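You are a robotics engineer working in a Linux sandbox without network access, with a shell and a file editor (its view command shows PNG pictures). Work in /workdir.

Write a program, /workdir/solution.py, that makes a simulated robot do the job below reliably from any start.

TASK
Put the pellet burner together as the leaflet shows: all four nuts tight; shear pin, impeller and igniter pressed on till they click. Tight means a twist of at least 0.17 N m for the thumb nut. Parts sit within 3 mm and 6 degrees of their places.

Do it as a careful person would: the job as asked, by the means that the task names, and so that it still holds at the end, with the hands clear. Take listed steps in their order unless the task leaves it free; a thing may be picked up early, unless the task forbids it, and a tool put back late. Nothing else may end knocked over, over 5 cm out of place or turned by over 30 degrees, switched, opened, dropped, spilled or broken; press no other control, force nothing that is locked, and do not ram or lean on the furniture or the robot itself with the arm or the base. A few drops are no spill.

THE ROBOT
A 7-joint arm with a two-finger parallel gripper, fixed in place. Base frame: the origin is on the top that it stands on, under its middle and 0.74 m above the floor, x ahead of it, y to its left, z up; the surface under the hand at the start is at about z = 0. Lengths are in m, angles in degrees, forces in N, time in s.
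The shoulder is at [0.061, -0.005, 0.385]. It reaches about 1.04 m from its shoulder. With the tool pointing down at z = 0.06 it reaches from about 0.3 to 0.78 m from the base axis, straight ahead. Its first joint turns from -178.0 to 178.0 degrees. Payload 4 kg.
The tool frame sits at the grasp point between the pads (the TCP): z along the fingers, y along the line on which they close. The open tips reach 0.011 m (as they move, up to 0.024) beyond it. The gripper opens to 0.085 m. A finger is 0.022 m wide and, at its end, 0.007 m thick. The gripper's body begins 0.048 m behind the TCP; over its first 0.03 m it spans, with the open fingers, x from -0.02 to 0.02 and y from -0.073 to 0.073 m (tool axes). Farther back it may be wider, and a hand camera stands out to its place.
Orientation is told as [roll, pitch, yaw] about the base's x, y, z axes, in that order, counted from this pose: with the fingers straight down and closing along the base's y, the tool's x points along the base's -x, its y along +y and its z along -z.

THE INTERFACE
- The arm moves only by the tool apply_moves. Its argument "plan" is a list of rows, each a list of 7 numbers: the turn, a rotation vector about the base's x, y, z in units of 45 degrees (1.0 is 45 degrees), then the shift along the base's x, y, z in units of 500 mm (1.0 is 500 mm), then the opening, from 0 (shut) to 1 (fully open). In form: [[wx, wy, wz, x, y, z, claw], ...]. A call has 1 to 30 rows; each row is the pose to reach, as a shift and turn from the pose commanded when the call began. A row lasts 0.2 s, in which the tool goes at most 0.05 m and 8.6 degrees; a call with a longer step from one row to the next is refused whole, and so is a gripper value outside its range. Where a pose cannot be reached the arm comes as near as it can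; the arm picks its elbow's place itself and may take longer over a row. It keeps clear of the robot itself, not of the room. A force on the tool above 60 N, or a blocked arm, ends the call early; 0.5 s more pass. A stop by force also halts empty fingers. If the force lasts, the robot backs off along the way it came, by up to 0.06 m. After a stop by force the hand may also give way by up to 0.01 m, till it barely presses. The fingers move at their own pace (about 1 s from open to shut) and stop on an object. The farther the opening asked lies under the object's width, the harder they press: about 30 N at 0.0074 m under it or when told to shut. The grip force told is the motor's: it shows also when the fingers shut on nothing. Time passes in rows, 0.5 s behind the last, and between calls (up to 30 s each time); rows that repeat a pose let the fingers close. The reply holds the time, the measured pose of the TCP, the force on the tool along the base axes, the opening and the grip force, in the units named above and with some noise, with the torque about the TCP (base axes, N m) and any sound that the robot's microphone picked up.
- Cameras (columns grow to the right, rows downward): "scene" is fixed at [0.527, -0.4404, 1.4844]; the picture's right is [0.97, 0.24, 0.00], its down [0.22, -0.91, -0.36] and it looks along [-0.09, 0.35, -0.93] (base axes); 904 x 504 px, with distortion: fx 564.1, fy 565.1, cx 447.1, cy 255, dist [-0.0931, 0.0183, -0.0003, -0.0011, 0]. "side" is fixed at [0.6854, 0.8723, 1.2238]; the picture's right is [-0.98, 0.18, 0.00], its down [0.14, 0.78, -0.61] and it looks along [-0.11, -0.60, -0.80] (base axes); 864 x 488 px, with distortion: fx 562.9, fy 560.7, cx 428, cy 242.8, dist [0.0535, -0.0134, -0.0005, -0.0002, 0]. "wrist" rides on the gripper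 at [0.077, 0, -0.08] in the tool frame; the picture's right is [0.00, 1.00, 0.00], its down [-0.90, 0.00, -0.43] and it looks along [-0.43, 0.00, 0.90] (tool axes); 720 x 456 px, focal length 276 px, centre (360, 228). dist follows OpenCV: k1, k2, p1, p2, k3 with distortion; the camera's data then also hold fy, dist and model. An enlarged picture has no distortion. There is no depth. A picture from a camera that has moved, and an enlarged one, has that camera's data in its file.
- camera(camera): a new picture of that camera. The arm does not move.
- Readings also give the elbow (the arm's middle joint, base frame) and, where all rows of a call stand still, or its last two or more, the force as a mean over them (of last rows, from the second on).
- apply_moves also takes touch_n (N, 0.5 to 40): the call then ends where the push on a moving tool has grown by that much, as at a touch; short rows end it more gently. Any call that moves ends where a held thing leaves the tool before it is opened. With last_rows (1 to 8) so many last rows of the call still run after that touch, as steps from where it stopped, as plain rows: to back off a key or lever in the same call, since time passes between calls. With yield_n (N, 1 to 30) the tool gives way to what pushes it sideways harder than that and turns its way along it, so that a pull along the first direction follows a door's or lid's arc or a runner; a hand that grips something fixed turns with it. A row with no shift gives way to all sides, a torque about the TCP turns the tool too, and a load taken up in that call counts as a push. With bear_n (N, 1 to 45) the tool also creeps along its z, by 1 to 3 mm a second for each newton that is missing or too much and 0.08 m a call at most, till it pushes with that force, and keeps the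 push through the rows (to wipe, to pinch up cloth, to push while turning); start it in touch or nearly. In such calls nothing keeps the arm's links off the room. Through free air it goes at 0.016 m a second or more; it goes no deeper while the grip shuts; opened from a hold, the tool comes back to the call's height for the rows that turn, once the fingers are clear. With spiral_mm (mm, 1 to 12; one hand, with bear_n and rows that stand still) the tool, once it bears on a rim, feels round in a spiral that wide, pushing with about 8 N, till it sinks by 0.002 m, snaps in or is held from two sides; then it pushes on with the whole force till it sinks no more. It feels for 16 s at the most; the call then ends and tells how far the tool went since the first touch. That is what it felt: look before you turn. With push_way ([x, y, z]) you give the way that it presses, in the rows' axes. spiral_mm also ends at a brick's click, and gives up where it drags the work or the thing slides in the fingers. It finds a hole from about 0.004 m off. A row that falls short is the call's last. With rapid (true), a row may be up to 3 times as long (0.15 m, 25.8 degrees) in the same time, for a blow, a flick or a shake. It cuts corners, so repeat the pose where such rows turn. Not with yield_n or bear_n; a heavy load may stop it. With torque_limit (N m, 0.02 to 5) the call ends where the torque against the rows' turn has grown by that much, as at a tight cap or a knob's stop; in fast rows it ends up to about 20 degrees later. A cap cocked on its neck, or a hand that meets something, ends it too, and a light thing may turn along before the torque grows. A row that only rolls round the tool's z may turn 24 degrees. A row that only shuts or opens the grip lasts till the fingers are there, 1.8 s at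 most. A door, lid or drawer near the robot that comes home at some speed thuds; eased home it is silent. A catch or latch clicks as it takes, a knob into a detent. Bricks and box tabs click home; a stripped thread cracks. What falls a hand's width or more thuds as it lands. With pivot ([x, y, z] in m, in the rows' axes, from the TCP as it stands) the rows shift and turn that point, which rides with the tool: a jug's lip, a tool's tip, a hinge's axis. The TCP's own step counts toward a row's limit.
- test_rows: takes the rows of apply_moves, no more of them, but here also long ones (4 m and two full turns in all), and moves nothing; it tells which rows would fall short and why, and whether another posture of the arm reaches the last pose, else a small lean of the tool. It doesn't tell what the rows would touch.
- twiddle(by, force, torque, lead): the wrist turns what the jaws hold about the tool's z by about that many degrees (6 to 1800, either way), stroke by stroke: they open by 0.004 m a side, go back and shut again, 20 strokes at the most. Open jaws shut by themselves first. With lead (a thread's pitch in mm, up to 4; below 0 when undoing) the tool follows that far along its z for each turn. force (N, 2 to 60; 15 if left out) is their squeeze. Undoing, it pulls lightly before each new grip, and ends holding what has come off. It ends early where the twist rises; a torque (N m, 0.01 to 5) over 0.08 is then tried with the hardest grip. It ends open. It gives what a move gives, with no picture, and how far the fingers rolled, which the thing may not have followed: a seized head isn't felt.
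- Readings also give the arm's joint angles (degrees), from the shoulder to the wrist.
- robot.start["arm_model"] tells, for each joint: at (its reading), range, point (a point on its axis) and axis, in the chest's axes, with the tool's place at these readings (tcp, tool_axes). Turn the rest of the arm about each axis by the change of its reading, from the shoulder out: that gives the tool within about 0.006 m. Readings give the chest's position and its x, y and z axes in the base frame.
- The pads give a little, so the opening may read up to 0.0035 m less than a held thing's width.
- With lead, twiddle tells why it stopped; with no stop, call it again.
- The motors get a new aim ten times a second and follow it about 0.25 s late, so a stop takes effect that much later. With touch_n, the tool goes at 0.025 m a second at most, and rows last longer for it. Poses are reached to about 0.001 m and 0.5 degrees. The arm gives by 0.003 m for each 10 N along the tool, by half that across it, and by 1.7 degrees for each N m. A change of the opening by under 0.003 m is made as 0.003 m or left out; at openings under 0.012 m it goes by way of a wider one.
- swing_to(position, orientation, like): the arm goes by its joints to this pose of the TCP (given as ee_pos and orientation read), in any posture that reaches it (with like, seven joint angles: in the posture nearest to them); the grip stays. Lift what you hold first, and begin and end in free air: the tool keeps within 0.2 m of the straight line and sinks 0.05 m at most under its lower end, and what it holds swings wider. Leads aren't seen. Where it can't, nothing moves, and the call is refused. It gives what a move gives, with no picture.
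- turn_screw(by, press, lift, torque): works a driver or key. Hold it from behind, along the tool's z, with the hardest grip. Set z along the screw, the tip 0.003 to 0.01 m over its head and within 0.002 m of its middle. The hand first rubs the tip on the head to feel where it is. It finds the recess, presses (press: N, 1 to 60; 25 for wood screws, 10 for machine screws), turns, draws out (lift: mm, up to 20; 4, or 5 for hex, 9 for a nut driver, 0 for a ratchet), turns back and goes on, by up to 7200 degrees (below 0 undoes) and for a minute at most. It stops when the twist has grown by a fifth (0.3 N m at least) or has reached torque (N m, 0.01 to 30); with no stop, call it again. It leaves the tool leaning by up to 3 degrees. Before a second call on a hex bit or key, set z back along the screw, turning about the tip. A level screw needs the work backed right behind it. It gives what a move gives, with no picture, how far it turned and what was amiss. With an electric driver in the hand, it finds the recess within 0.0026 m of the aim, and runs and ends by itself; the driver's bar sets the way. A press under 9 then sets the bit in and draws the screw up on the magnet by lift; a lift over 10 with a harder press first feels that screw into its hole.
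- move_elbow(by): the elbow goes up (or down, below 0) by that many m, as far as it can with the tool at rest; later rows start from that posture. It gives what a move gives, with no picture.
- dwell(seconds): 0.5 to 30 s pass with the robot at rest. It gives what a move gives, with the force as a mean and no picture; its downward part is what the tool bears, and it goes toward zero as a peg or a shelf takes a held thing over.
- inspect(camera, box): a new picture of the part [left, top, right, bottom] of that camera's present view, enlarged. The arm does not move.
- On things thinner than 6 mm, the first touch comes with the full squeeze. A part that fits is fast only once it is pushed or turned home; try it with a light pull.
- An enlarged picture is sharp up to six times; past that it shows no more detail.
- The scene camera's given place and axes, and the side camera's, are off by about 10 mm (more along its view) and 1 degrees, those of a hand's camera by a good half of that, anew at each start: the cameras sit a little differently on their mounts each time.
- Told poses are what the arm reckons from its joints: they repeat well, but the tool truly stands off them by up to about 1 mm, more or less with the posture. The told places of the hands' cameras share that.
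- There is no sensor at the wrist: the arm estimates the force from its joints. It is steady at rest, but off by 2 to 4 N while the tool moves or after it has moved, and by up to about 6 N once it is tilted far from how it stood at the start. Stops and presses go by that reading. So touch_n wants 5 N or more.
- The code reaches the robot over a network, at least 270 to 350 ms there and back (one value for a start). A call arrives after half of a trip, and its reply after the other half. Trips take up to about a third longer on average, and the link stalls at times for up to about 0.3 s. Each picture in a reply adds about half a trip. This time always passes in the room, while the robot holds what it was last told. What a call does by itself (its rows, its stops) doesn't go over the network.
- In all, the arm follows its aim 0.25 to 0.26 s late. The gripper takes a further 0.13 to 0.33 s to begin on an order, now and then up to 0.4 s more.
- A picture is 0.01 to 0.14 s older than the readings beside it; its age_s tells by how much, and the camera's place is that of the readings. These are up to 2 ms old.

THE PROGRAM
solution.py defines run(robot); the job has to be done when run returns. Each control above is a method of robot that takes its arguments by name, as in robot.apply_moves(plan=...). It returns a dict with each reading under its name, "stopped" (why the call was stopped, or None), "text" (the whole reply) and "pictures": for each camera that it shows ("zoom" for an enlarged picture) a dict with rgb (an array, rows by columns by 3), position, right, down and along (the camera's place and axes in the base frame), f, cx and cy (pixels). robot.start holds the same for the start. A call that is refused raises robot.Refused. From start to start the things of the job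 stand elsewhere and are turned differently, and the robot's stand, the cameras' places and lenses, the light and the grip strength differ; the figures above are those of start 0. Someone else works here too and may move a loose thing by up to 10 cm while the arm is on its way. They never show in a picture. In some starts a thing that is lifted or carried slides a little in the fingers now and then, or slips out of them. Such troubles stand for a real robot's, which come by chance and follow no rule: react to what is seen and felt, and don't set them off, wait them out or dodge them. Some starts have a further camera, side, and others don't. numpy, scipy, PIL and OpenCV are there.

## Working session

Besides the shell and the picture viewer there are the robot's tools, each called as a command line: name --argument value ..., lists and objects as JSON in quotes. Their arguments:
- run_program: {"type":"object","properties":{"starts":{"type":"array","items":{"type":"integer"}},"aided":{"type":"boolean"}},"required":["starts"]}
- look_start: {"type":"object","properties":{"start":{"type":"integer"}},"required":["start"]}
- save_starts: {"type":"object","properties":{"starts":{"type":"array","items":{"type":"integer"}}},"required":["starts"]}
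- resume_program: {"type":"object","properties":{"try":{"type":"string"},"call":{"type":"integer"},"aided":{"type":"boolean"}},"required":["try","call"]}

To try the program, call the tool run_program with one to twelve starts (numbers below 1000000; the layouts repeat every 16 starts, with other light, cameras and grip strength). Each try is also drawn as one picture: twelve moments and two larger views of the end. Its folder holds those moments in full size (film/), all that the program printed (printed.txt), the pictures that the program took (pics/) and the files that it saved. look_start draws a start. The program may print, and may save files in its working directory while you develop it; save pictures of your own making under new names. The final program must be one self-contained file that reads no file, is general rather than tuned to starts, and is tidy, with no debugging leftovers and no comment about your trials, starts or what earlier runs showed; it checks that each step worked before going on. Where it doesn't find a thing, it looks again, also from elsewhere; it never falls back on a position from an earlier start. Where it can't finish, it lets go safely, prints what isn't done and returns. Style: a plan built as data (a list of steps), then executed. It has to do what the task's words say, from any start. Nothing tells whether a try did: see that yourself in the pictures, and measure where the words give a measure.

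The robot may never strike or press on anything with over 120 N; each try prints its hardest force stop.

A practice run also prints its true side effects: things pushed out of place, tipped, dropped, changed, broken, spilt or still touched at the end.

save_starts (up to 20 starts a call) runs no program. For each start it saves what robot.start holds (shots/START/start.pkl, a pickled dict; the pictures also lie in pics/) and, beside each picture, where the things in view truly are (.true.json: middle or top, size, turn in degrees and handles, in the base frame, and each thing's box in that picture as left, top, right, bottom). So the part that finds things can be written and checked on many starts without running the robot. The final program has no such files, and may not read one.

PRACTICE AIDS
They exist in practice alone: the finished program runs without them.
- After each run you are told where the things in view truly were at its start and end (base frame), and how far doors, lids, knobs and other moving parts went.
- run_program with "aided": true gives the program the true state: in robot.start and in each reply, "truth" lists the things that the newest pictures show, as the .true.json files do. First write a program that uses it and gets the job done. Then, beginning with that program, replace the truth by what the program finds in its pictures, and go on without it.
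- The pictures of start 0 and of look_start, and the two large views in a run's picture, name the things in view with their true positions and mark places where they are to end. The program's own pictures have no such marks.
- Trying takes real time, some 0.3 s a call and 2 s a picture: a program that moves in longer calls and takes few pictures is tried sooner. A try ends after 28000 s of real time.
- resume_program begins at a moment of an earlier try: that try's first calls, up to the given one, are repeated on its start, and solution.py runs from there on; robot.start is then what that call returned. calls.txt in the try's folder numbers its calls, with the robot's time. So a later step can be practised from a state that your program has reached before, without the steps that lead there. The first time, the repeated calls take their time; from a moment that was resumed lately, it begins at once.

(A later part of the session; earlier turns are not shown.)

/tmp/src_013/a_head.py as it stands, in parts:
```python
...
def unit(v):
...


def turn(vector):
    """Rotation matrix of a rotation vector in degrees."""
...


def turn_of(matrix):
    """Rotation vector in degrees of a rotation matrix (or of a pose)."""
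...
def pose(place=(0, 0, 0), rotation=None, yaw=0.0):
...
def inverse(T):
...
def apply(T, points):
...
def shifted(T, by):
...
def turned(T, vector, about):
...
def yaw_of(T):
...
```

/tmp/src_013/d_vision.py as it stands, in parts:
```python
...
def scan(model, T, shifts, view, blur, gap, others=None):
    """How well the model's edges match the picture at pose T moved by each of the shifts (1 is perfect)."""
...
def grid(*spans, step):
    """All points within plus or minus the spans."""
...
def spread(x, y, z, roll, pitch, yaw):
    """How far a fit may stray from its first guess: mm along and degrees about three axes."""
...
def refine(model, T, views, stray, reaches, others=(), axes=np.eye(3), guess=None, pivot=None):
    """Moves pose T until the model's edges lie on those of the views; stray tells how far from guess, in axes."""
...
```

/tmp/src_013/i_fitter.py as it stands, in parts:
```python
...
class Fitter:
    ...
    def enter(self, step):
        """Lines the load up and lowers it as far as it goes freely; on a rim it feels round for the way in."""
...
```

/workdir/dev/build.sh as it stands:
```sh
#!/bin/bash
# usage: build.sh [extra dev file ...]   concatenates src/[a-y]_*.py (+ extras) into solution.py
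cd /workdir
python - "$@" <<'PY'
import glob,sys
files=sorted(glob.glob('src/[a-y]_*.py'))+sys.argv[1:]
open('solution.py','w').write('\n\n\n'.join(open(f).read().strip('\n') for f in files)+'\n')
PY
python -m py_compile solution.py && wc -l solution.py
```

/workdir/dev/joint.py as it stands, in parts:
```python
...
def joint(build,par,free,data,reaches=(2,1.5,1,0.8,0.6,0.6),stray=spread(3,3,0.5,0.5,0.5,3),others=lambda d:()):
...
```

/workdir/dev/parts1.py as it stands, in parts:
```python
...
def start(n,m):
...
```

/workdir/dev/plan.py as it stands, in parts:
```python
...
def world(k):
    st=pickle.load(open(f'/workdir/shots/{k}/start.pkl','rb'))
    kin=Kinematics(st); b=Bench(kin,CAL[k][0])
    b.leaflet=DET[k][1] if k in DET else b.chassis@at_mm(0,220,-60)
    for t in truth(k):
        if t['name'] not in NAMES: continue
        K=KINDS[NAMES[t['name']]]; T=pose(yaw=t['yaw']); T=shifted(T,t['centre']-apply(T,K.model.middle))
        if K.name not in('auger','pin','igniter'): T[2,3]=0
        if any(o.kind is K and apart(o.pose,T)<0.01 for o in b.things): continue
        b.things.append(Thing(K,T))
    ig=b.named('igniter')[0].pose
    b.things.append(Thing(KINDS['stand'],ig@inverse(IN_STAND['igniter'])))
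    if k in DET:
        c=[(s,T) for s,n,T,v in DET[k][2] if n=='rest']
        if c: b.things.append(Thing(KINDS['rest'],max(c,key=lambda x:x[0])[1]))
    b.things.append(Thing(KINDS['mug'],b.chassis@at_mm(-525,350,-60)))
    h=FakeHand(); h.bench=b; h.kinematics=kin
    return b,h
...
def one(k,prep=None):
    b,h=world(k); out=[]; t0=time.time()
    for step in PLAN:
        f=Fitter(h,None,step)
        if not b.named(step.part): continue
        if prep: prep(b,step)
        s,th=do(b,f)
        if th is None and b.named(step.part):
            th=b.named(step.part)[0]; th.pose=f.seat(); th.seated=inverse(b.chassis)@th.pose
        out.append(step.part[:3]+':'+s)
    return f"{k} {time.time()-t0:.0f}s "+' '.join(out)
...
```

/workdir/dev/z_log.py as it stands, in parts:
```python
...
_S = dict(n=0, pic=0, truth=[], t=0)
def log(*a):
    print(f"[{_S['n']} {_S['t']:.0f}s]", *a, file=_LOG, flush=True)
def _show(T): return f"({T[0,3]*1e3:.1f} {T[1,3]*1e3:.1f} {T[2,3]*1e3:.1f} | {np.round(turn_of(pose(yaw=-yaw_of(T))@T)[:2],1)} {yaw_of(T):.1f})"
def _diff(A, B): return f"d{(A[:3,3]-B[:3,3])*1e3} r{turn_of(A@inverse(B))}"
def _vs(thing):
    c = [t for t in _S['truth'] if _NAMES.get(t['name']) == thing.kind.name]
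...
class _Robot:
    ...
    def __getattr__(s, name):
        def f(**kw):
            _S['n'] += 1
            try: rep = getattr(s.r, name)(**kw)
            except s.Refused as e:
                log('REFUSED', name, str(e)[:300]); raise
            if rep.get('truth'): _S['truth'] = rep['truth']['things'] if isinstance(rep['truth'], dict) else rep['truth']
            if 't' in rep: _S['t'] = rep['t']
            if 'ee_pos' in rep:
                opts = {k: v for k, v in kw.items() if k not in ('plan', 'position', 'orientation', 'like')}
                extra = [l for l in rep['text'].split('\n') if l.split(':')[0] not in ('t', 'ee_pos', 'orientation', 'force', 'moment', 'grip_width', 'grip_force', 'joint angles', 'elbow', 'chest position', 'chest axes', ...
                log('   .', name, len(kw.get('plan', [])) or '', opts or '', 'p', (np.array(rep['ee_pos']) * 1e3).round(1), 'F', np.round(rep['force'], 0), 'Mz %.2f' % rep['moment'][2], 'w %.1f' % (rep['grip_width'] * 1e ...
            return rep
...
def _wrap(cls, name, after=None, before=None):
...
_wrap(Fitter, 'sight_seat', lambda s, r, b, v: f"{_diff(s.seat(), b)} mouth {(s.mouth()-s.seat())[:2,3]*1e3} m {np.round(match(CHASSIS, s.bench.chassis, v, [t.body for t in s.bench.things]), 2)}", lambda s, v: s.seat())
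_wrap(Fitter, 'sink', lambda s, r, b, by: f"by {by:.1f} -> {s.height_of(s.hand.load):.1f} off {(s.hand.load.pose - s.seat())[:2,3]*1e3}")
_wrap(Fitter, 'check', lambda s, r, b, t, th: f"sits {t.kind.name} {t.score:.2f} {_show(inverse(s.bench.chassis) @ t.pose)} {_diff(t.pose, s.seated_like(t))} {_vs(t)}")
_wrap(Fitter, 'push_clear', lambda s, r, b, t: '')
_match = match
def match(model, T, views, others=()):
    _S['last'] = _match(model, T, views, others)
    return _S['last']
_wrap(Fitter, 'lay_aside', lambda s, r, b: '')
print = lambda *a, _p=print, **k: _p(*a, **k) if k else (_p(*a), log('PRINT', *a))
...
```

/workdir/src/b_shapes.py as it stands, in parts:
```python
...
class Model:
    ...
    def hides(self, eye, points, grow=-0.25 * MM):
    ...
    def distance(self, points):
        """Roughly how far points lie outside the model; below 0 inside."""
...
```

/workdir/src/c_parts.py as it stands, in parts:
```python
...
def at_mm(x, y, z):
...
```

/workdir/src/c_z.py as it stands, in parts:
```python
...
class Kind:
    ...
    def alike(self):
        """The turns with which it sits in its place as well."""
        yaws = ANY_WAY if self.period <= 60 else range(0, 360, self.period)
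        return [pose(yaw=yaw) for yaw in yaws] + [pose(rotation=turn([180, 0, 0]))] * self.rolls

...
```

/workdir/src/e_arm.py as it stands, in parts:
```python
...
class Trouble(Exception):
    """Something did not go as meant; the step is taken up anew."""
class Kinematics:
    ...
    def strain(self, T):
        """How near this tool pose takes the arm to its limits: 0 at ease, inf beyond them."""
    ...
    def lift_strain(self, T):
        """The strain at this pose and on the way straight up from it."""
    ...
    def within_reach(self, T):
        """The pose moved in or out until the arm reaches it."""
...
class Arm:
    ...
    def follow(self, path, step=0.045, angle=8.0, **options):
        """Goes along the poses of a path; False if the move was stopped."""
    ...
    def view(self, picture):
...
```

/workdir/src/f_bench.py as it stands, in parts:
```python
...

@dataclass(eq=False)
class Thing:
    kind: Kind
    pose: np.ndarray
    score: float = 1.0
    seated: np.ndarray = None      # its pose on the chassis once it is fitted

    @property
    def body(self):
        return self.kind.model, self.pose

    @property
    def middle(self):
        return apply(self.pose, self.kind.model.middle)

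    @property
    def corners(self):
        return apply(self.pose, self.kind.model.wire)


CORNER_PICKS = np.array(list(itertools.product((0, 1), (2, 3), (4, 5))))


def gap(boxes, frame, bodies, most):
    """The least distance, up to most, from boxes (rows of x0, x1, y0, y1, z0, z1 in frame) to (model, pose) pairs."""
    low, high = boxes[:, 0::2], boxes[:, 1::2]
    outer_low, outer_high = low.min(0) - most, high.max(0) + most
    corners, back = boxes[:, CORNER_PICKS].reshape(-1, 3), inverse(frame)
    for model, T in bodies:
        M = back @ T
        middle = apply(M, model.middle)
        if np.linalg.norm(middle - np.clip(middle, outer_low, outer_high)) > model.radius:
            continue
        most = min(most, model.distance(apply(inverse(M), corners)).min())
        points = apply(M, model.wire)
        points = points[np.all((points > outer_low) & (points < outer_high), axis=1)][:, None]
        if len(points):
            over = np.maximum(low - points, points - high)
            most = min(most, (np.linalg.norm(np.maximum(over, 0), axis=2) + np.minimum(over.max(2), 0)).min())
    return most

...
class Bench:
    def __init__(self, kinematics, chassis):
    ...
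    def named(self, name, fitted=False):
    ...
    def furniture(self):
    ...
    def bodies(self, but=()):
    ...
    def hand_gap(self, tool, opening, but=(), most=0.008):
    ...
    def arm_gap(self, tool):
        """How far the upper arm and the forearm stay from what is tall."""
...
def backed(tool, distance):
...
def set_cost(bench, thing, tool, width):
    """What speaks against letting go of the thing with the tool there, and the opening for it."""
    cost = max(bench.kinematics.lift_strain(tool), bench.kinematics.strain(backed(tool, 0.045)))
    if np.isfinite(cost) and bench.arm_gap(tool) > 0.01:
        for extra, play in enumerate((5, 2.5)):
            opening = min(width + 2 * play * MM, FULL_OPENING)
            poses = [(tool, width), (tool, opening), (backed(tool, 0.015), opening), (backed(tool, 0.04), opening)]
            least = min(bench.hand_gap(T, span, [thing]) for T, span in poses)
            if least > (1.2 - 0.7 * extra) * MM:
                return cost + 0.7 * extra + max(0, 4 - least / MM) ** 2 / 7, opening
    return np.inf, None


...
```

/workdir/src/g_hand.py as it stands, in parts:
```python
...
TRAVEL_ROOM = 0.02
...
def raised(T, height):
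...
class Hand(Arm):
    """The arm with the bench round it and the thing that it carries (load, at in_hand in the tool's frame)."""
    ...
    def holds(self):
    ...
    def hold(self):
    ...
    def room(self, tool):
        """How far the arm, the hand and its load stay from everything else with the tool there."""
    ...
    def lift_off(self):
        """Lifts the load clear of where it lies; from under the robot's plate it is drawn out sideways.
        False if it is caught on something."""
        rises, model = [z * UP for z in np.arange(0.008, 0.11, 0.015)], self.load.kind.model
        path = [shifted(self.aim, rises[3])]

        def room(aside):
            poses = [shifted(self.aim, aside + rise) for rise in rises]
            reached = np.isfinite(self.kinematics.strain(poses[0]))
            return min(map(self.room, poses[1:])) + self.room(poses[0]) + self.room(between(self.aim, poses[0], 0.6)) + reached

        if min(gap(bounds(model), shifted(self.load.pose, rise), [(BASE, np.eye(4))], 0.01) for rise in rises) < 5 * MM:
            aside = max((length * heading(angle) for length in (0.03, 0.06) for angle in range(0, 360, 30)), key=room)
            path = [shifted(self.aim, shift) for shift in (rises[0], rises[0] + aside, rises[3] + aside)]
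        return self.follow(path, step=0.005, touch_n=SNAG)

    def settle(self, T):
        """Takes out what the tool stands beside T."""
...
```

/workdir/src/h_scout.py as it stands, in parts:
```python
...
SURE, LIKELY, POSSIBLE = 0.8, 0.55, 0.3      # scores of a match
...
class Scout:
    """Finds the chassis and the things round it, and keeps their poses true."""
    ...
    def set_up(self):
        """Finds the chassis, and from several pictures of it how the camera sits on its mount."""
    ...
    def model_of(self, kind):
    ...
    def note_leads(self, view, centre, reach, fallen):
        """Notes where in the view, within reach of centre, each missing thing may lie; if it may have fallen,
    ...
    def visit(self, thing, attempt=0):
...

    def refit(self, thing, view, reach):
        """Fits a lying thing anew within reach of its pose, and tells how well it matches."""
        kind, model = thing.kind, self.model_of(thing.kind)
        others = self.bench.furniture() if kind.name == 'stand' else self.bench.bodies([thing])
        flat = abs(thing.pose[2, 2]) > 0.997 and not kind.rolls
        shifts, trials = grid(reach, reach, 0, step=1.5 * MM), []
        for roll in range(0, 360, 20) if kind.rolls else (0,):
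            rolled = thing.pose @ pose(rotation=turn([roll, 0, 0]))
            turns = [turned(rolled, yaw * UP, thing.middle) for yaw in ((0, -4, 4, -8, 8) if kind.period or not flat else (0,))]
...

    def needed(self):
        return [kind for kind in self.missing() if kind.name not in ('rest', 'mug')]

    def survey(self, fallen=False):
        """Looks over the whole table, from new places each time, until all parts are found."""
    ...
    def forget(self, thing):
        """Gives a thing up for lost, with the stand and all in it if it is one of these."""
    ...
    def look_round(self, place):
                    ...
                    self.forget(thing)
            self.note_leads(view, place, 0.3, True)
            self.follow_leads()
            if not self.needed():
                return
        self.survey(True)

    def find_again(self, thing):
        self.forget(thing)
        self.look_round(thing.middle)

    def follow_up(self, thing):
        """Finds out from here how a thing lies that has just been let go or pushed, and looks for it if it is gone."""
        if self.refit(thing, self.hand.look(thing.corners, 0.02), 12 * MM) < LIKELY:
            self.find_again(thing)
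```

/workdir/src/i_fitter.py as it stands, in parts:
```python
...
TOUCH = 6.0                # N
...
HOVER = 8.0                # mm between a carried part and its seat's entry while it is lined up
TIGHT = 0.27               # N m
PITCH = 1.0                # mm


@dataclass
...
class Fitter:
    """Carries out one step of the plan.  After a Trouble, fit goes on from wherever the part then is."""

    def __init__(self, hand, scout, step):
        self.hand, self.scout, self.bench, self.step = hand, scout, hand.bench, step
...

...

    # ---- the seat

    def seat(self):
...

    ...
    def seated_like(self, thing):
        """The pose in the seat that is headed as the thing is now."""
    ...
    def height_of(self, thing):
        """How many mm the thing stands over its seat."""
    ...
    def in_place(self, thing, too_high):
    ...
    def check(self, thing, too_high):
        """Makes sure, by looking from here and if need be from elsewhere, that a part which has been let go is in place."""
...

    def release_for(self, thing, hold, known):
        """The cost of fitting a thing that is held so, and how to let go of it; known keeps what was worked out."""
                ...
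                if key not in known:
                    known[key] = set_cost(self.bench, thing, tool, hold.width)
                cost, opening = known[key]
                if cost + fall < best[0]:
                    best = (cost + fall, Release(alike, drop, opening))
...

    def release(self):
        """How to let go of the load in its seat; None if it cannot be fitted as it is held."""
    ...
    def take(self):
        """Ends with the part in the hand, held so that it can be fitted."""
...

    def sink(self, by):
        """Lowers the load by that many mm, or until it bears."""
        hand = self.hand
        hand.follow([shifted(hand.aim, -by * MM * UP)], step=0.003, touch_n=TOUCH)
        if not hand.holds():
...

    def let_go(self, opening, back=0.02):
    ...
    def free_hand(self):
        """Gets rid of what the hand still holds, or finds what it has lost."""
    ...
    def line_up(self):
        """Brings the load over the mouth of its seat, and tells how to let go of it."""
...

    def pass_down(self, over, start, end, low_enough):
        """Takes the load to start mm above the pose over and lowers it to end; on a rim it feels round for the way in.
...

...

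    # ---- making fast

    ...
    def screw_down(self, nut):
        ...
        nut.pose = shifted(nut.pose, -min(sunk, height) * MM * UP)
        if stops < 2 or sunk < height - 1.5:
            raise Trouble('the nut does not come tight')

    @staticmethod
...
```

```bash
cd /workdir; cat dev/ed.sh; cp -r src /tmp/src_bak_014
dev/ed.sh <<'E'
# ---- bench: vertical approach
sub('src/f_bench.py','''    cost = max(bench.kinematics.lift_strain(tool), bench.kinematics.strain(backed(tool, 0.045)))
    if np.isfinite(cost) and bench.arm_gap(tool) > 0.01:
        for extra, play in enumerate((5, 2.5)):
            opening = min(width + 2 * play * MM, FULL_OPENING)
            poses = [(tool, width), (tool, opening), (backed(tool, 0.015), opening), (backed(tool, 0.04), opening)]
            least = min(bench.hand_gap(T, span, [thing]) for T, span in poses)
            if least > (1.2 - 0.7 * extra) * MM:
''','''    kinematics, coming = bench.kinematics, [shifted(tool, height * UP) for height in (0, 0.012, 0.03, 0.06)]
    cost = max(kinematics.lift_strain(tool), kinematics.strain(backed(tool, 0.045)), kinematics.strain(coming[-1]))
    if np.isfinite(cost) and bench.arm_gap(tool) > 0.01:
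        down = min(bench.hand_gap(T, width, [thing]) for T in coming)
        for extra, play in enumerate((5, 2.5) if down > 0.5 * MM else ()):
            opening = min(width + 2 * play * MM, FULL_OPENING)
            least = min(down, *(bench.hand_gap(backed(tool, back), opening, [thing]) for back in (0, 0.015, 0.04)))
            if least > (1.2 - 0.7 * extra) * MM:
''')
# ---- hand: no needless lifting
sub('src/g_hand.py','''        rises, model = [z * UP for z in np.arange(0.008, 0.11, 0.015)], self.load.kind.model
''','''        if self.room(self.aim) >= TRAVEL_ROOM:
            return True
        rises, model = [z * UP for z in np.arange(0.008, 0.11, 0.015)], self.load.kind.model
''')
# ---- scout
cut('src/h_scout.py','    def refit(self, thing, view, reach):','    def needed(self):','''    def resting_poses(self, thing, eye):
        """The poses, near its present one and on the same line of sight, in which a thing can lie at rest."""
        if thing.kind.name in self.in_stand:
            yield thing.pose
        elif not thing.kind.rolls:
            on_chassis = CHASSIS.distance((apply(inverse(self.bench.chassis), thing.middle) * [1, 1, 0])[None])[0] <= MM
            for rest in thing.kind.rests:
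                up = max((thing.pose[:3, :3] @ (rest @ alike)[2, :3] for alike in thing.kind.alike), key=lambda up: up[2])
                angle, sight = np.degrees(np.arccos(min(up[2], 1))), thing.middle - eye
                if angle < 30:
                    T = turned(thing.pose, angle * unit(np.cross(up, UP)), thing.middle)
                    yield shifted(T, sight * (on_chassis * DECK * MM - apply(T, thing.kind.model.wire)[:, 2].min()) / sight[2])

    def fit_near(self, kind, guess, view, reach, stray, others):
        """The best (score, pose) within reach of the guess."""
        model, shifts, trials = self.model_of(kind), grid(reach, reach, 0, step=1.5 * MM), []
        yaws = (0, -4, 4, -8, 8) if abs(guess[2, 2]) > 0.997 else range(-20, 21, 4)
        for roll in range(0, 360, 20) if kind.rolls else (0,):
            rolled = guess @ pose(rotation=turn([roll, 0, 0]))
            turns = [turned(rolled, yaw * UP, apply(guess, kind.model.middle)) for yaw in yaws[:5 if kind.rolls else None]]
            scores = np.array([scan(model, T, shifts, view, 1.2 * MM, model.radius / 20, others) for T in turns])
            best, shift = np.unravel_index(scores.argmax(), scores.shape)
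            trials.append((scores.max(), shifted(turns[best], shifts[shift])))
        fits = []
        for _, T in sorted(trials, key=lambda trial: -trial[0])[:6]:
            T = refine(model, T, [view], stray, (3, 2, 1.5, 1, 1), others, turn(yaw_of(T) * UP))
            hit, seen = match(model, T, [view], others)
            fits.append((hit / kind.usual * min(1, seen / 0.5), T))
        return max(fits, key=lambda fit: fit[0])

    def refit(self, thing, view, reach):
        """Fits a lying thing anew within reach of its pose, and tells how well it matches."""
        kind = thing.kind
        others = self.bench.furniture() if kind.name == 'stand' else self.bench.bodies([thing])
        fits = [self.fit_near(kind, T, view, reach, spread(3, 3, 0.4, 0.4, 0.4, 4), others)
                for T in self.resting_poses(thing, view.eye)]
        score, T = max(fits, key=lambda fit: fit[0], default=(0, None))
        if score < SURE and kind.grips:
            free = self.fit_near(kind, thing.pose, view, reach, spread(3, 3, 2, 4 + 8 * kind.rolls, 4, 4), others)
            score, T = free if free[0] > score + 0.08 else (score, T)
        thing.score, thing.pose = score, T if score > LIKELY else thing.pose
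        return score

''')
sub('src/h_scout.py','''        yaws = (0, -4, 4, -8, 8) if abs(guess[2, 2]) > 0.997 else range(-20, 21, 4)
''','''        yaws = (0, -4, 4, -8, 8) if abs(guess[2, 2]) > 0.997 or kind.rolls else range(-20, 21, 4)
''')
sub('src/h_scout.py','for yaw in yaws[:5 if kind.rolls else None]]','for yaw in yaws]')
sub('src/h_scout.py','''            self.note_leads(view, place, 0.3, True)
''','''            self.note_leads(view, place, 0.3, True)
            self.leads += [Thing(KINDS[name], stand.pose @ T, POSSIBLE)
                           for stand in self.bench.named('stand') for name, T in IN_STAND.items()]
''')
sub('src/h_scout.py','''    def find_again(self, thing):
        self.forget(thing)
''','''    def find_again(self, thing):
        name = thing.kind.name
        if name in self.in_stand:
            self.in_stand.remove(name)
            if not self.visit(self.bench.named('stand')[0]):
                self.in_stand.add(name)
        self.forget(thing)
''')
# ---- fitter
cut('src/i_fitter.py','    def __init__(self, hand, scout, step):','    # ---- the seat','''    def __init__(self, scout, step):
        self.scout, self.hand, self.step, self.fitted = scout, scout.hand, step, None
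        self.parkings = self.entries = self.fastenings = self.troubles = 0
        self.nudges = itertools.cycle(NUDGES)

    @property
    def bench(self):
        return self.hand.bench

    def fit(self):
        step = self.step
        waiting = [thing for thing in self.bench.named(step.part) if self.in_place(thing, step.tight)]
        if waiting and not self.hand.load and self.fastenings < 2:
            thing = waiting[0]
        else:
            self.take()
            thing, self.fastenings = self.put_in(), 0
        self.check(thing, step.tight)
        if step.fasten:
            self.fastenings += 1
            getattr(self, step.fasten)(thing)
        thing.pose = shifted(self.seated_like(thing), (thing.pose - self.seat())[:3, 3] * [1, 1, 0])
        self.fitted, thing.seated = thing, inverse(self.bench.chassis) @ thing.pose

    def reopen(self):
        """Has the step gone through again: its part is looked at, and fitted anew if it has left its place."""
        self.fitted.seated = self.fitted = None

''')
sub('src/i_fitter.py','self.fitted.seated = self.fitted = None','self.fitted.seated, self.fitted = None, None')
sub('src/i_fitter.py','''PITCH = 1.0                # mm
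''','''PITCH = 1.0                # mm
NUDGES = ((0, 0), (1, 0), (-1, 0), (0, 1), (0, -1), (0, 0), (1.8, 0), (-1.8, 0))     # mm aside, for tries at a seat
''')
sub('src/i_fitter.py','''                    known[key] = set_cost(self.bench, thing, tool, hold.width)
                cost, opening = known[key]
''','''                    cost, opening = set_cost(self.bench, thing, tool, hold.width)
                    known[key] = cost + 1.5 * (np.isfinite(cost) and self.hidden(thing, tool)), opening
                cost, opening = known[key]
''')
sub('src/i_fitter.py','''    def release_for(self, thing, hold, known):''','''    def hidden(self, thing, tool):
        """Whether other parts would stand between the camera and the way into the seat."""
        entry = self.step.entry * MM * UP
        eye = apply(shifted(tool, entry + HOVER * MM * UP), WRIST_CAMERA[:3, 3])
        mouth = self.seat()[None, :3, 3] + entry + 3 * MM * UP
        return any(model.hides(apply(inverse(T), eye), apply(inverse(T), mouth))[0] for model, T in self.bench.bodies([thing]))

    def release_for(self, thing, hold, known):''')
cut('src/i_fitter.py','    def pass_down(self, over','    # ---- making fast','''    def enter(self, release):
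        """Lowers the load through the mouth into its seat; False if it is held up on the way."""
        hand, step, load = self.hand, self.step, self.hand.load
        nudge = pose(yaw=yaw_of(hand.tool @ WRIST_CAMERA) + 90)[:3, :2] @ next(self.nudges) * MM
        above = at_mm(0, 0, max(step.entry, release.drop) + 2.5) @ release.turn
        tool = shifted(self.mouth() @ above, nudge) @ inverse(hand.in_hand)
        hand.go([tool])
        hand.settle(tool)
        if step.guide:
            self.sink(self.height_of(load) - step.entry / 2)
            if self.height_of(load) > step.entry / 2 + 3:
                return False
            hand.go([shifted(hand.aim, 0.7 * (self.seat() - self.mouth())[:3, 3])])
        self.sink(self.height_of(load) - (release.drop or -2.5), step.push)
        return self.height_of(load) <= release.drop + step.tight + 2

    def put_in(self):
        """Lowers the load into its seat as far as it goes freely, and lets go of it."""
        hand, step = self.hand, self.step
        self.entries += 1
        for _ in range(4):
            release, hand.told = self.line_up(), ''
            if self.enter(release):
                return self.let_go(release.opening)
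            hand.go([shifted(hand.aim, (step.entry + HOVER - self.height_of(hand.load)) * MM * UP)], step=0.01)
        raise Trouble(f'the {step.part} does not go in')

''')
sub('src/i_fitter.py','''    def sink(self, by):
        """Lowers the load by that many mm, or until it bears."""
        hand = self.hand
        hand.follow([shifted(hand.aim, -by * MM * UP)], step=0.003, touch_n=TOUCH)''','''    def sink(self, by, force=TOUCH):
        """Lowers the load by that many mm, or until it bears."""
        hand = self.hand
        hand.follow([shifted(hand.aim, -by * MM * UP)], step=0.003, touch_n=force)''')
sub('src/i_fitter.py','''        if stops < 2 or sunk < height - 1.5:
            raise Trouble('the nut does not come tight')
''','''        if stops < 2:
            raise Trouble('the nut does not come tight')
        if sunk < height - 1.5:
            self.check(nut, 0)
''')
# ---- plan
cut('src/j_plan.py','@dataclass\nclass Step:',None,'''@dataclass
class Step:
    part: str
    seat: np.ndarray        # on the host, or else on the chassis
    entry: float            # mm over the seat at which the part first meets something
    host: str = None
    guide: str = None       # a part whose hole it passes on its way to the seat
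    covers: tuple = ()      # the parts that it keeps in their places
    fasten: str = None      # the method of Fitter that makes it fast
    tight: float = 0.0      # mm over the seat at which it may stand until then
    drops: tuple = (0,)     # mm over the seat at which it may be let go
    push: float = TOUCH     # N with which it is lowered into the seat


PLAN = [
    Step('fan', at_mm(*FAN_AT, 0), 46),
    Step('pot', at_mm(*POT_AT, -45), 45),
    Step('guard', at_mm(*FAN_AT, 25), 21, covers=('fan',)),
    *(Step('nut', at_mm(*at, 33), 13, covers=('guard',), fasten='screw_down', tight=6.5) for at in FAN_STUDS),
    *(Step('nut', at_mm(*at, 3), 14.2, covers=('pot',), fasten='screw_down', tight=6.5) for at in POT_STUDS),
    Step('bearing', at_mm(-63.7, AXIS, 0), 7),
    Step('motor', at_mm(-145.6, AXIS, 0), 16.1),
    Step('auger', at_mm(43.1, 0, 18.4), 17, 'motor', covers=('bearing', 'motor'), drops=(0, 4, 6, 8, 10, 12, 14)),
    Step('pin', at_mm(43.1, 0, 6.5), 17.8, 'motor', 'auger', covers=('auger',), fasten='press_home', tight=2.5, push=9),
    Step('impeller', at_mm(0, 6, 62.5), 12.1, 'motor', fasten='press_home', tight=3),
    Step('cover', at_mm(12, AXIS, 0), 32),
    Step('igniter', at_mm(*IGNITER_AT, -48), 48, fasten='press_home', tight=8),
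    Step('spreader', at_mm(0, 0, 50.8), 8.5, 'pot'),
    Step('funnel', at_mm(-34.2, 0, 39), 8, 'cover', covers=('cover',)),
]
ATTEMPTS = 14


def left_to_do(fitters):
    return [fitter for fitter in fitters if not fitter.fitted]


def review(fitters):
    """Reopens the steps whose parts nothing keeps in place, as these may have been knocked since."""
    done = [fitter for fitter in fitters if fitter.fitted]
    covered = {part for fitter in done for part in fitter.step.covers}
    for fitter in done:
        if not fitter.step.fasten and fitter.step.part not in covered:
            fitter.reopen()


def carry_out(hand, fitters):
    while left_to_do(fitters):
        fitter = left_to_do(fitters)[0]
        try:
            if hand.load and not hand.holds():
                fitter.free_hand()
                review(fitters)
            else:
                fitter.fit()
        except Trouble as trouble:
            print(f'{fitter.step.part}: {trouble}')
            fitter.troubles += 1
            if fitter.troubles >= ATTEMPTS:
                raise Trouble(f'the {fitter.step.part} could not be fitted')


def withdraw(hand, fitter):
    """Lays down what is held and takes the hand up and clear."""
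    with contextlib.suppress(Trouble):
        if hand.load and hand.holds():
            fitter.free_hand()
    with contextlib.suppress(Trouble):
        if hand.load:
            fitter.let_go(min(hand.load_width + 0.01, FULL_OPENING))
        hand.go([raised(hand.aim, hand.aim[2, 3] + 0.06), hand.kinematics.within_reach(raised(hand.aim, 0.3))])


def run(robot):
    hand = Hand(robot)
    scout = Scout(hand)
    fitters = [Fitter(scout, step) for step in PLAN]
    try:
        scout.set_up()
        scout.survey()
        carry_out(hand, fitters)
        review(fitters)
        carry_out(hand, fitters)
        print('The burner is put together.')
    except Trouble as trouble:
        print(f'Stopped, as {trouble}. Not fitted: {", ".join(fitter.step.part for fitter in left_to_do(fitters))}.')
    withdraw(hand, (left_to_do(fitters) or fitters)[0])
''')
E
cat dev/lib.py | head -40; sed -n 1,40p dev/joint.py
```

```text
#!/bin/bash
# runs an edit script from stdin
cd /workdir/dev; (echo "from sub import *"; cat) | python -
import pickle,sys,glob,time,json,os
for f in sorted(glob.glob('/workdir/src/[a-y]_*.py')): exec(compile(open(f).read(),f,'exec'))
from mont import mont
np.set_printoptions(precision=3,suppress=True,linewidth=170)
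def draw(view,items,gamma=0.75,others=()):
    im=(255*(view.rgb/255.)**gamma).astype(np.uint8)
    for k,(model,T) in enumerate(items):
        pts,_=outline(model,T,view,3*view.pixel(apply(T,model.middle)),others)
        for u in view.project(apply(T,pts)): im[int(u[1]),int(u[0])]=[(0,255,0),(255,0,255),(255,255,0)][k%3]
    return im
def show(T): return f"({T[0,3]*1e3:.2f} {T[1,3]*1e3:.2f} {T[2,3]*1e3:.2f} | {np.round(turn_of(pose(yaw=-yaw_of(T))@T)[:2],2)} yaw {yaw_of(T):.2f})"
import re
def loadpic(png):
    d=json.load(open(png[:-4]+'.json')); d['rgb']=cv2.imread(png)[:,:,::-1].copy(); return d
def runpics(folder):
    return [(os.path.basename(p)[:-4],loadpic(p)) for p in sorted(glob.glob(folder+'/pics/*.png')) if not os.path.basename(p).startswith('000')]
def surveydir(k): return sorted(glob.glob(f'/workdir/runs/00[678]_start{k}'))[-1]
def truth(k):
    out=[]
    for f in sorted(glob.glob(f'/workdir/shots/{k}/pics/*.true.json')):
        for t in json.load(open(f))['things']:
            if not any(o['name']==t['name'] and o['centre']==t['centre'] for o in out): out.append(t)
    return out
def mosaics(k):
    """survey views emulated as 2x mosaics"""
    cal=pickle.load(open('/workdir/dev/cal.pkl','rb')); P=[p for n,p in runpics(surveydir(k))]; out=[]
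    for s in range(4):
        full=dict(P[5*s]); im=cv2.resize(full['rgb'],None,fx=2,fy=2,interpolation=cv2.INTER_CUBIC)
        for t in P[5*s+1:5*s+5]:
            z=2*full['f']/t['f']; A=np.array([[z,0,2*full['cx']-z*t['cx']+0.5*z-0.5],[0,z,2*full['cy']-z*t['cy']+0.5*z-0.5]])
            w=cv2.warpAffine(t['rgb'],A,(1440,912),flags=cv2.INTER_LINEAR); m=cv2.warpAffine(np.full((456,720),255,np.uint8),A,(1440,912))>254
            im[m]=w[m]
        full.update(rgb=im,f=2*full['f'],cx=2*full['cx'],cy=2*full['cy']); out.append(View(full,cal[k][1],0.085))
    return cal[k][0],out
def runmount(run):
    l=[x for x in open(f'/workdir/runs/{run}/log.txt') if 'set_up' in x][0]
    m=re.findall(r'\[([^\]]*)\]',l.split('mount')[1]); c=re.search(r'\((\S+) (\S+) \S+ \| \[.*?\] (\S+)\)',l).groups()
    return pose(np.array(m[0].split(),float)*MM,turn(np.array(m[1].split(),float))),pose([float(c[0])*MM,float(c[1])*MM,0.06],yaw=float(c[2]))
"""development: joint fit of shape parameters over logged refit / sits pictures"""
import sys; sys.path.insert(0,'/workdir/dev')
from lib import *
def picmap(run):
    calls=[l.split() for l in open(f'/workdir/runs/{run}/calls.txt')]
    pc=[int(c[0]) for c in calls if len(c)>3 and c[3] in('inspect','camera')]
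    pics=[p for p in sorted(glob.glob(f'/workdir/runs/{run}/pics/*.png'),key=lambda p:int(os.path.basename(p).split('_')[0])) if not os.path.basename(p).startswith('000')]
    return dict(zip(pc,pics))
def parse_pose(s):
    x,y,z,r,yaw=re.search(r'\((\S+) (\S+) (\S+) \| \[(.*?)\] (\S+)\)',s).groups()
    return pose(np.array([x,y,z],float)*MM,turn([0,0,float(yaw)])@turn([*map(float,r.split()),0]))
def collect(name,runs=None,least=0.7):
    out=[]
    for d in runs or sorted(glob.glob('/workdir/runs/01*')):
        run=os.path.basename(d)
        if not os.path.exists(f'/workdir/runs/{run}/log.txt'): continue
        try: mount,ch=runmount(run)
        except Exception: continue
        pm=picmap(run); w=0.085
        for l in open(f'/workdir/runs/{run}/log.txt'):
            m=re.match(r'\[(\d+) ',l)
            if not m: continue
            n=int(m.group(1)); ww=re.search(r' w (\d+\.\d) g ',l)
            if ww: w=float(ww.group(1))*MM
            m=re.search(rf'(refit|sits) {name} (?:True )?(\d\.\d+)',l)
            if m and float(m.group(2))>least and n in pm:
                T=parse_pose(l); T=ch@T if m.group(1)=='sits' else T
                out.append([View(loadpic(pm[n]),mount,w),T,f'{run}:{n}:{m.group(1)}',ch])
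    return out
def esamples(model,T,view,gap,others):
    eye,e=apply(inverse(T),view.eye),model.edges
    f1,f2=(((eye-e[:,:3])*e[:,k:k+3]).sum(1)>0 for k in(6,9)); ok=np.where(e[:,12]>0,f1!=f2,f1|f2)
    a,b=(view.project(apply(T,e[:,k:k+3])) for k in(0,3)); L=np.linalg.norm(a-b,axis=1)
    n=np.where(ok,np.clip(np.round(L/gap),1,400),0).astype(int); ix=np.repeat(np.arange(len(e)),n); t=np.concatenate([(np.arange(k)+.5)/k for k in n if k])
    P=e[ix,:3]+(e[ix,3:6]-e[ix,:3])*t[:,None]; ok=~model.hides(eye,P)&view.sees(apply(T,P),others); d=unit(b-a)[ix]
    return ix[ok],t[ok],np.c_[-d[ok,1],d[ok,0]]
def joint(build,par,free,data,reaches=(2,1.5,1,0.8,0.6,0.6),stray=spread(3,3,0.5,0.5,0.5,3),others=lambda d:()):
    par=dict(par); p0=dict(par); T0=[d[1] for d in data]
    for R in reaches:
        model=build(par); de=[(build({**par,k:par[k]+0.01}).edges[:,:6]-model.edges[:,:6])/0.01 for k in free]
```

```bash
cd /workdir; dev/ed.sh <<'E'
sub('dev/z_log.py','''                log('REFUSED', name, str(e)[:300]); raise''','''                _S['n'] -= 1; log('REFUSED', name, str(e)[:300]); raise''')
sub('dev/z_log.py','''def _show(T): return f"({T[0,3]*1e3:.1f} {T[1,3]*1e3:.1f} {T[2,3]*1e3:.1f} | {np.round(turn_of(pose(yaw=-yaw_of(T))@T)[:2],1)} {yaw_of(T):.1f})"''',
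'''def _show(T):
    r = turn_of(pose(yaw=-yaw_of(T)) @ T)
    return f"({T[0,3]*1e3:.1f} {T[1,3]*1e3:.1f} {T[2,3]*1e3:.1f} | {np.round(r[:2] if abs(r[2]) < 0.1 else r, 1)} {yaw_of(T):.1f})"''')
sub('dev/z_log.py','''_wrap(Fitter, 'sink', lambda s, r, b, by: f''','''_wrap(Fitter, 'sink', lambda s, r, b, by, *a: f''')
sub('dev/z_log.py','''_match = match
def match(model, T, views, others=()):
    _S['last'] = _match(model, T, views, others)
    return _S['last']
''','''def _snap(s):
    h = s.hand
    if h.load: return
    d = dict(chassis=h.bench.chassis, leaflet=h.bench.leaflet, things=[(t.kind.name, t.pose, t.seated) for t in h.bench.things], mount=h.mount, offset=h.offset,
             in_stand=s.scout.in_stand, kin=dict(h.kinematics.__dict__), opening=h.opening)
    pickle.dump(d, open(f"snap_{_S['n']}.pkl", 'wb')); log('FIT', s.step.part, 'snap', _S['n'])
_wrap(Fitter, 'fit', None, _snap)
_wrap(Fitter, 'screw_down', lambda s, r, b, t: _vs(t))
_wrap(Fitter, 'press_home', lambda s, r, b, t: '')
''')
sub('dev/joint.py',"turn([*map(float,r.split()),0]))","turn([*map(float,r.split()),0][:3]))")
sub('dev/plan.py',"f=Fitter(h,None,step)","f=Fitter(h,step)")
sub('dev/plan.py',"h.bench=b; h.kinematics=kin","h.bench=b; h.kinematics=kin; h.hand=h")
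E
cat > dev/z_which.py <<'E'
import os, glob
def _start_no(robot):
    for f in glob.glob('/workdir/shots/*/start.pkl'):
        s = pickle.load(open(f, 'rb'))
        if np.allclose(s['ee_pos'], robot.start['ee_pos'], atol=2e-4): return int(f.split('/')[-2])
_run2 = run
def run(robot):
    k = _start_no(robot); log('START', k, os.getcwd())
    PLAN[:] = _plan_for(k)
    _run2(robot)
E
cat > dev/z_mix.py <<'E'
def _plan_for(k):
    if k in (1, 4): return [s for s in PLAN if s.part in ('fan', 'pot', 'guard', 'nut')]
    return [s for s in PLAN if s.part in ('bearing', 'motor', 'auger', 'pin', 'impeller')]
E
dev/build.sh dev/z_log.py dev/z_which.py dev/z_mix.py; ls shots; cd dev; timeout 500 python plan.py 3 5 8 0
```

```text
2257 solution.py
0
1
10
11
12
13
14
15
2
3
4
5
6
7
8
9
3 29s fan:t25 pot:t0 gua:t5 nut:t5s150l0 nut:t5s150l0 nut:t12s150l0 nut:t16s150l0 bea:t8 mot:t20 aug:t5P pin:t8 imp:t5 cov:t2 ign:t0 spr:t2 fun:t0
5 16s fan:t12 pot:t5 gua:t8 nut:t0s150l0 nut:t0s150l0 nut:t0s150l0 nut:t12s150l4 bea:t12 mot:t8 aug:t10Pd4 pin:t12 imp:t2 cov:t8 ign:t0 spr:t2 fun:t5
8 30s fan:t20 pot:t5 gua:t5 nut:t5s150l4 nut:t0s150l0 nut:t0s150l0 nut:t12s150l4 mot:t16 aug:t30P>PARK0>t10Po5d4 pin:t35 imp:t16 cov:t12 ign:t0 spr:t0 fun:t12
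0 62s fan:t0 pot:t5 gua:t0 nut:t0s150l0 nut:t0s150l0 nut:t0s150l0 nut:t12r18s150l8 bea:t0 mot:t0 aug:t0d14c2 pin:t5 imp:t5 cov:t30 ign:t8 spr:t16 fun:t20o5
```

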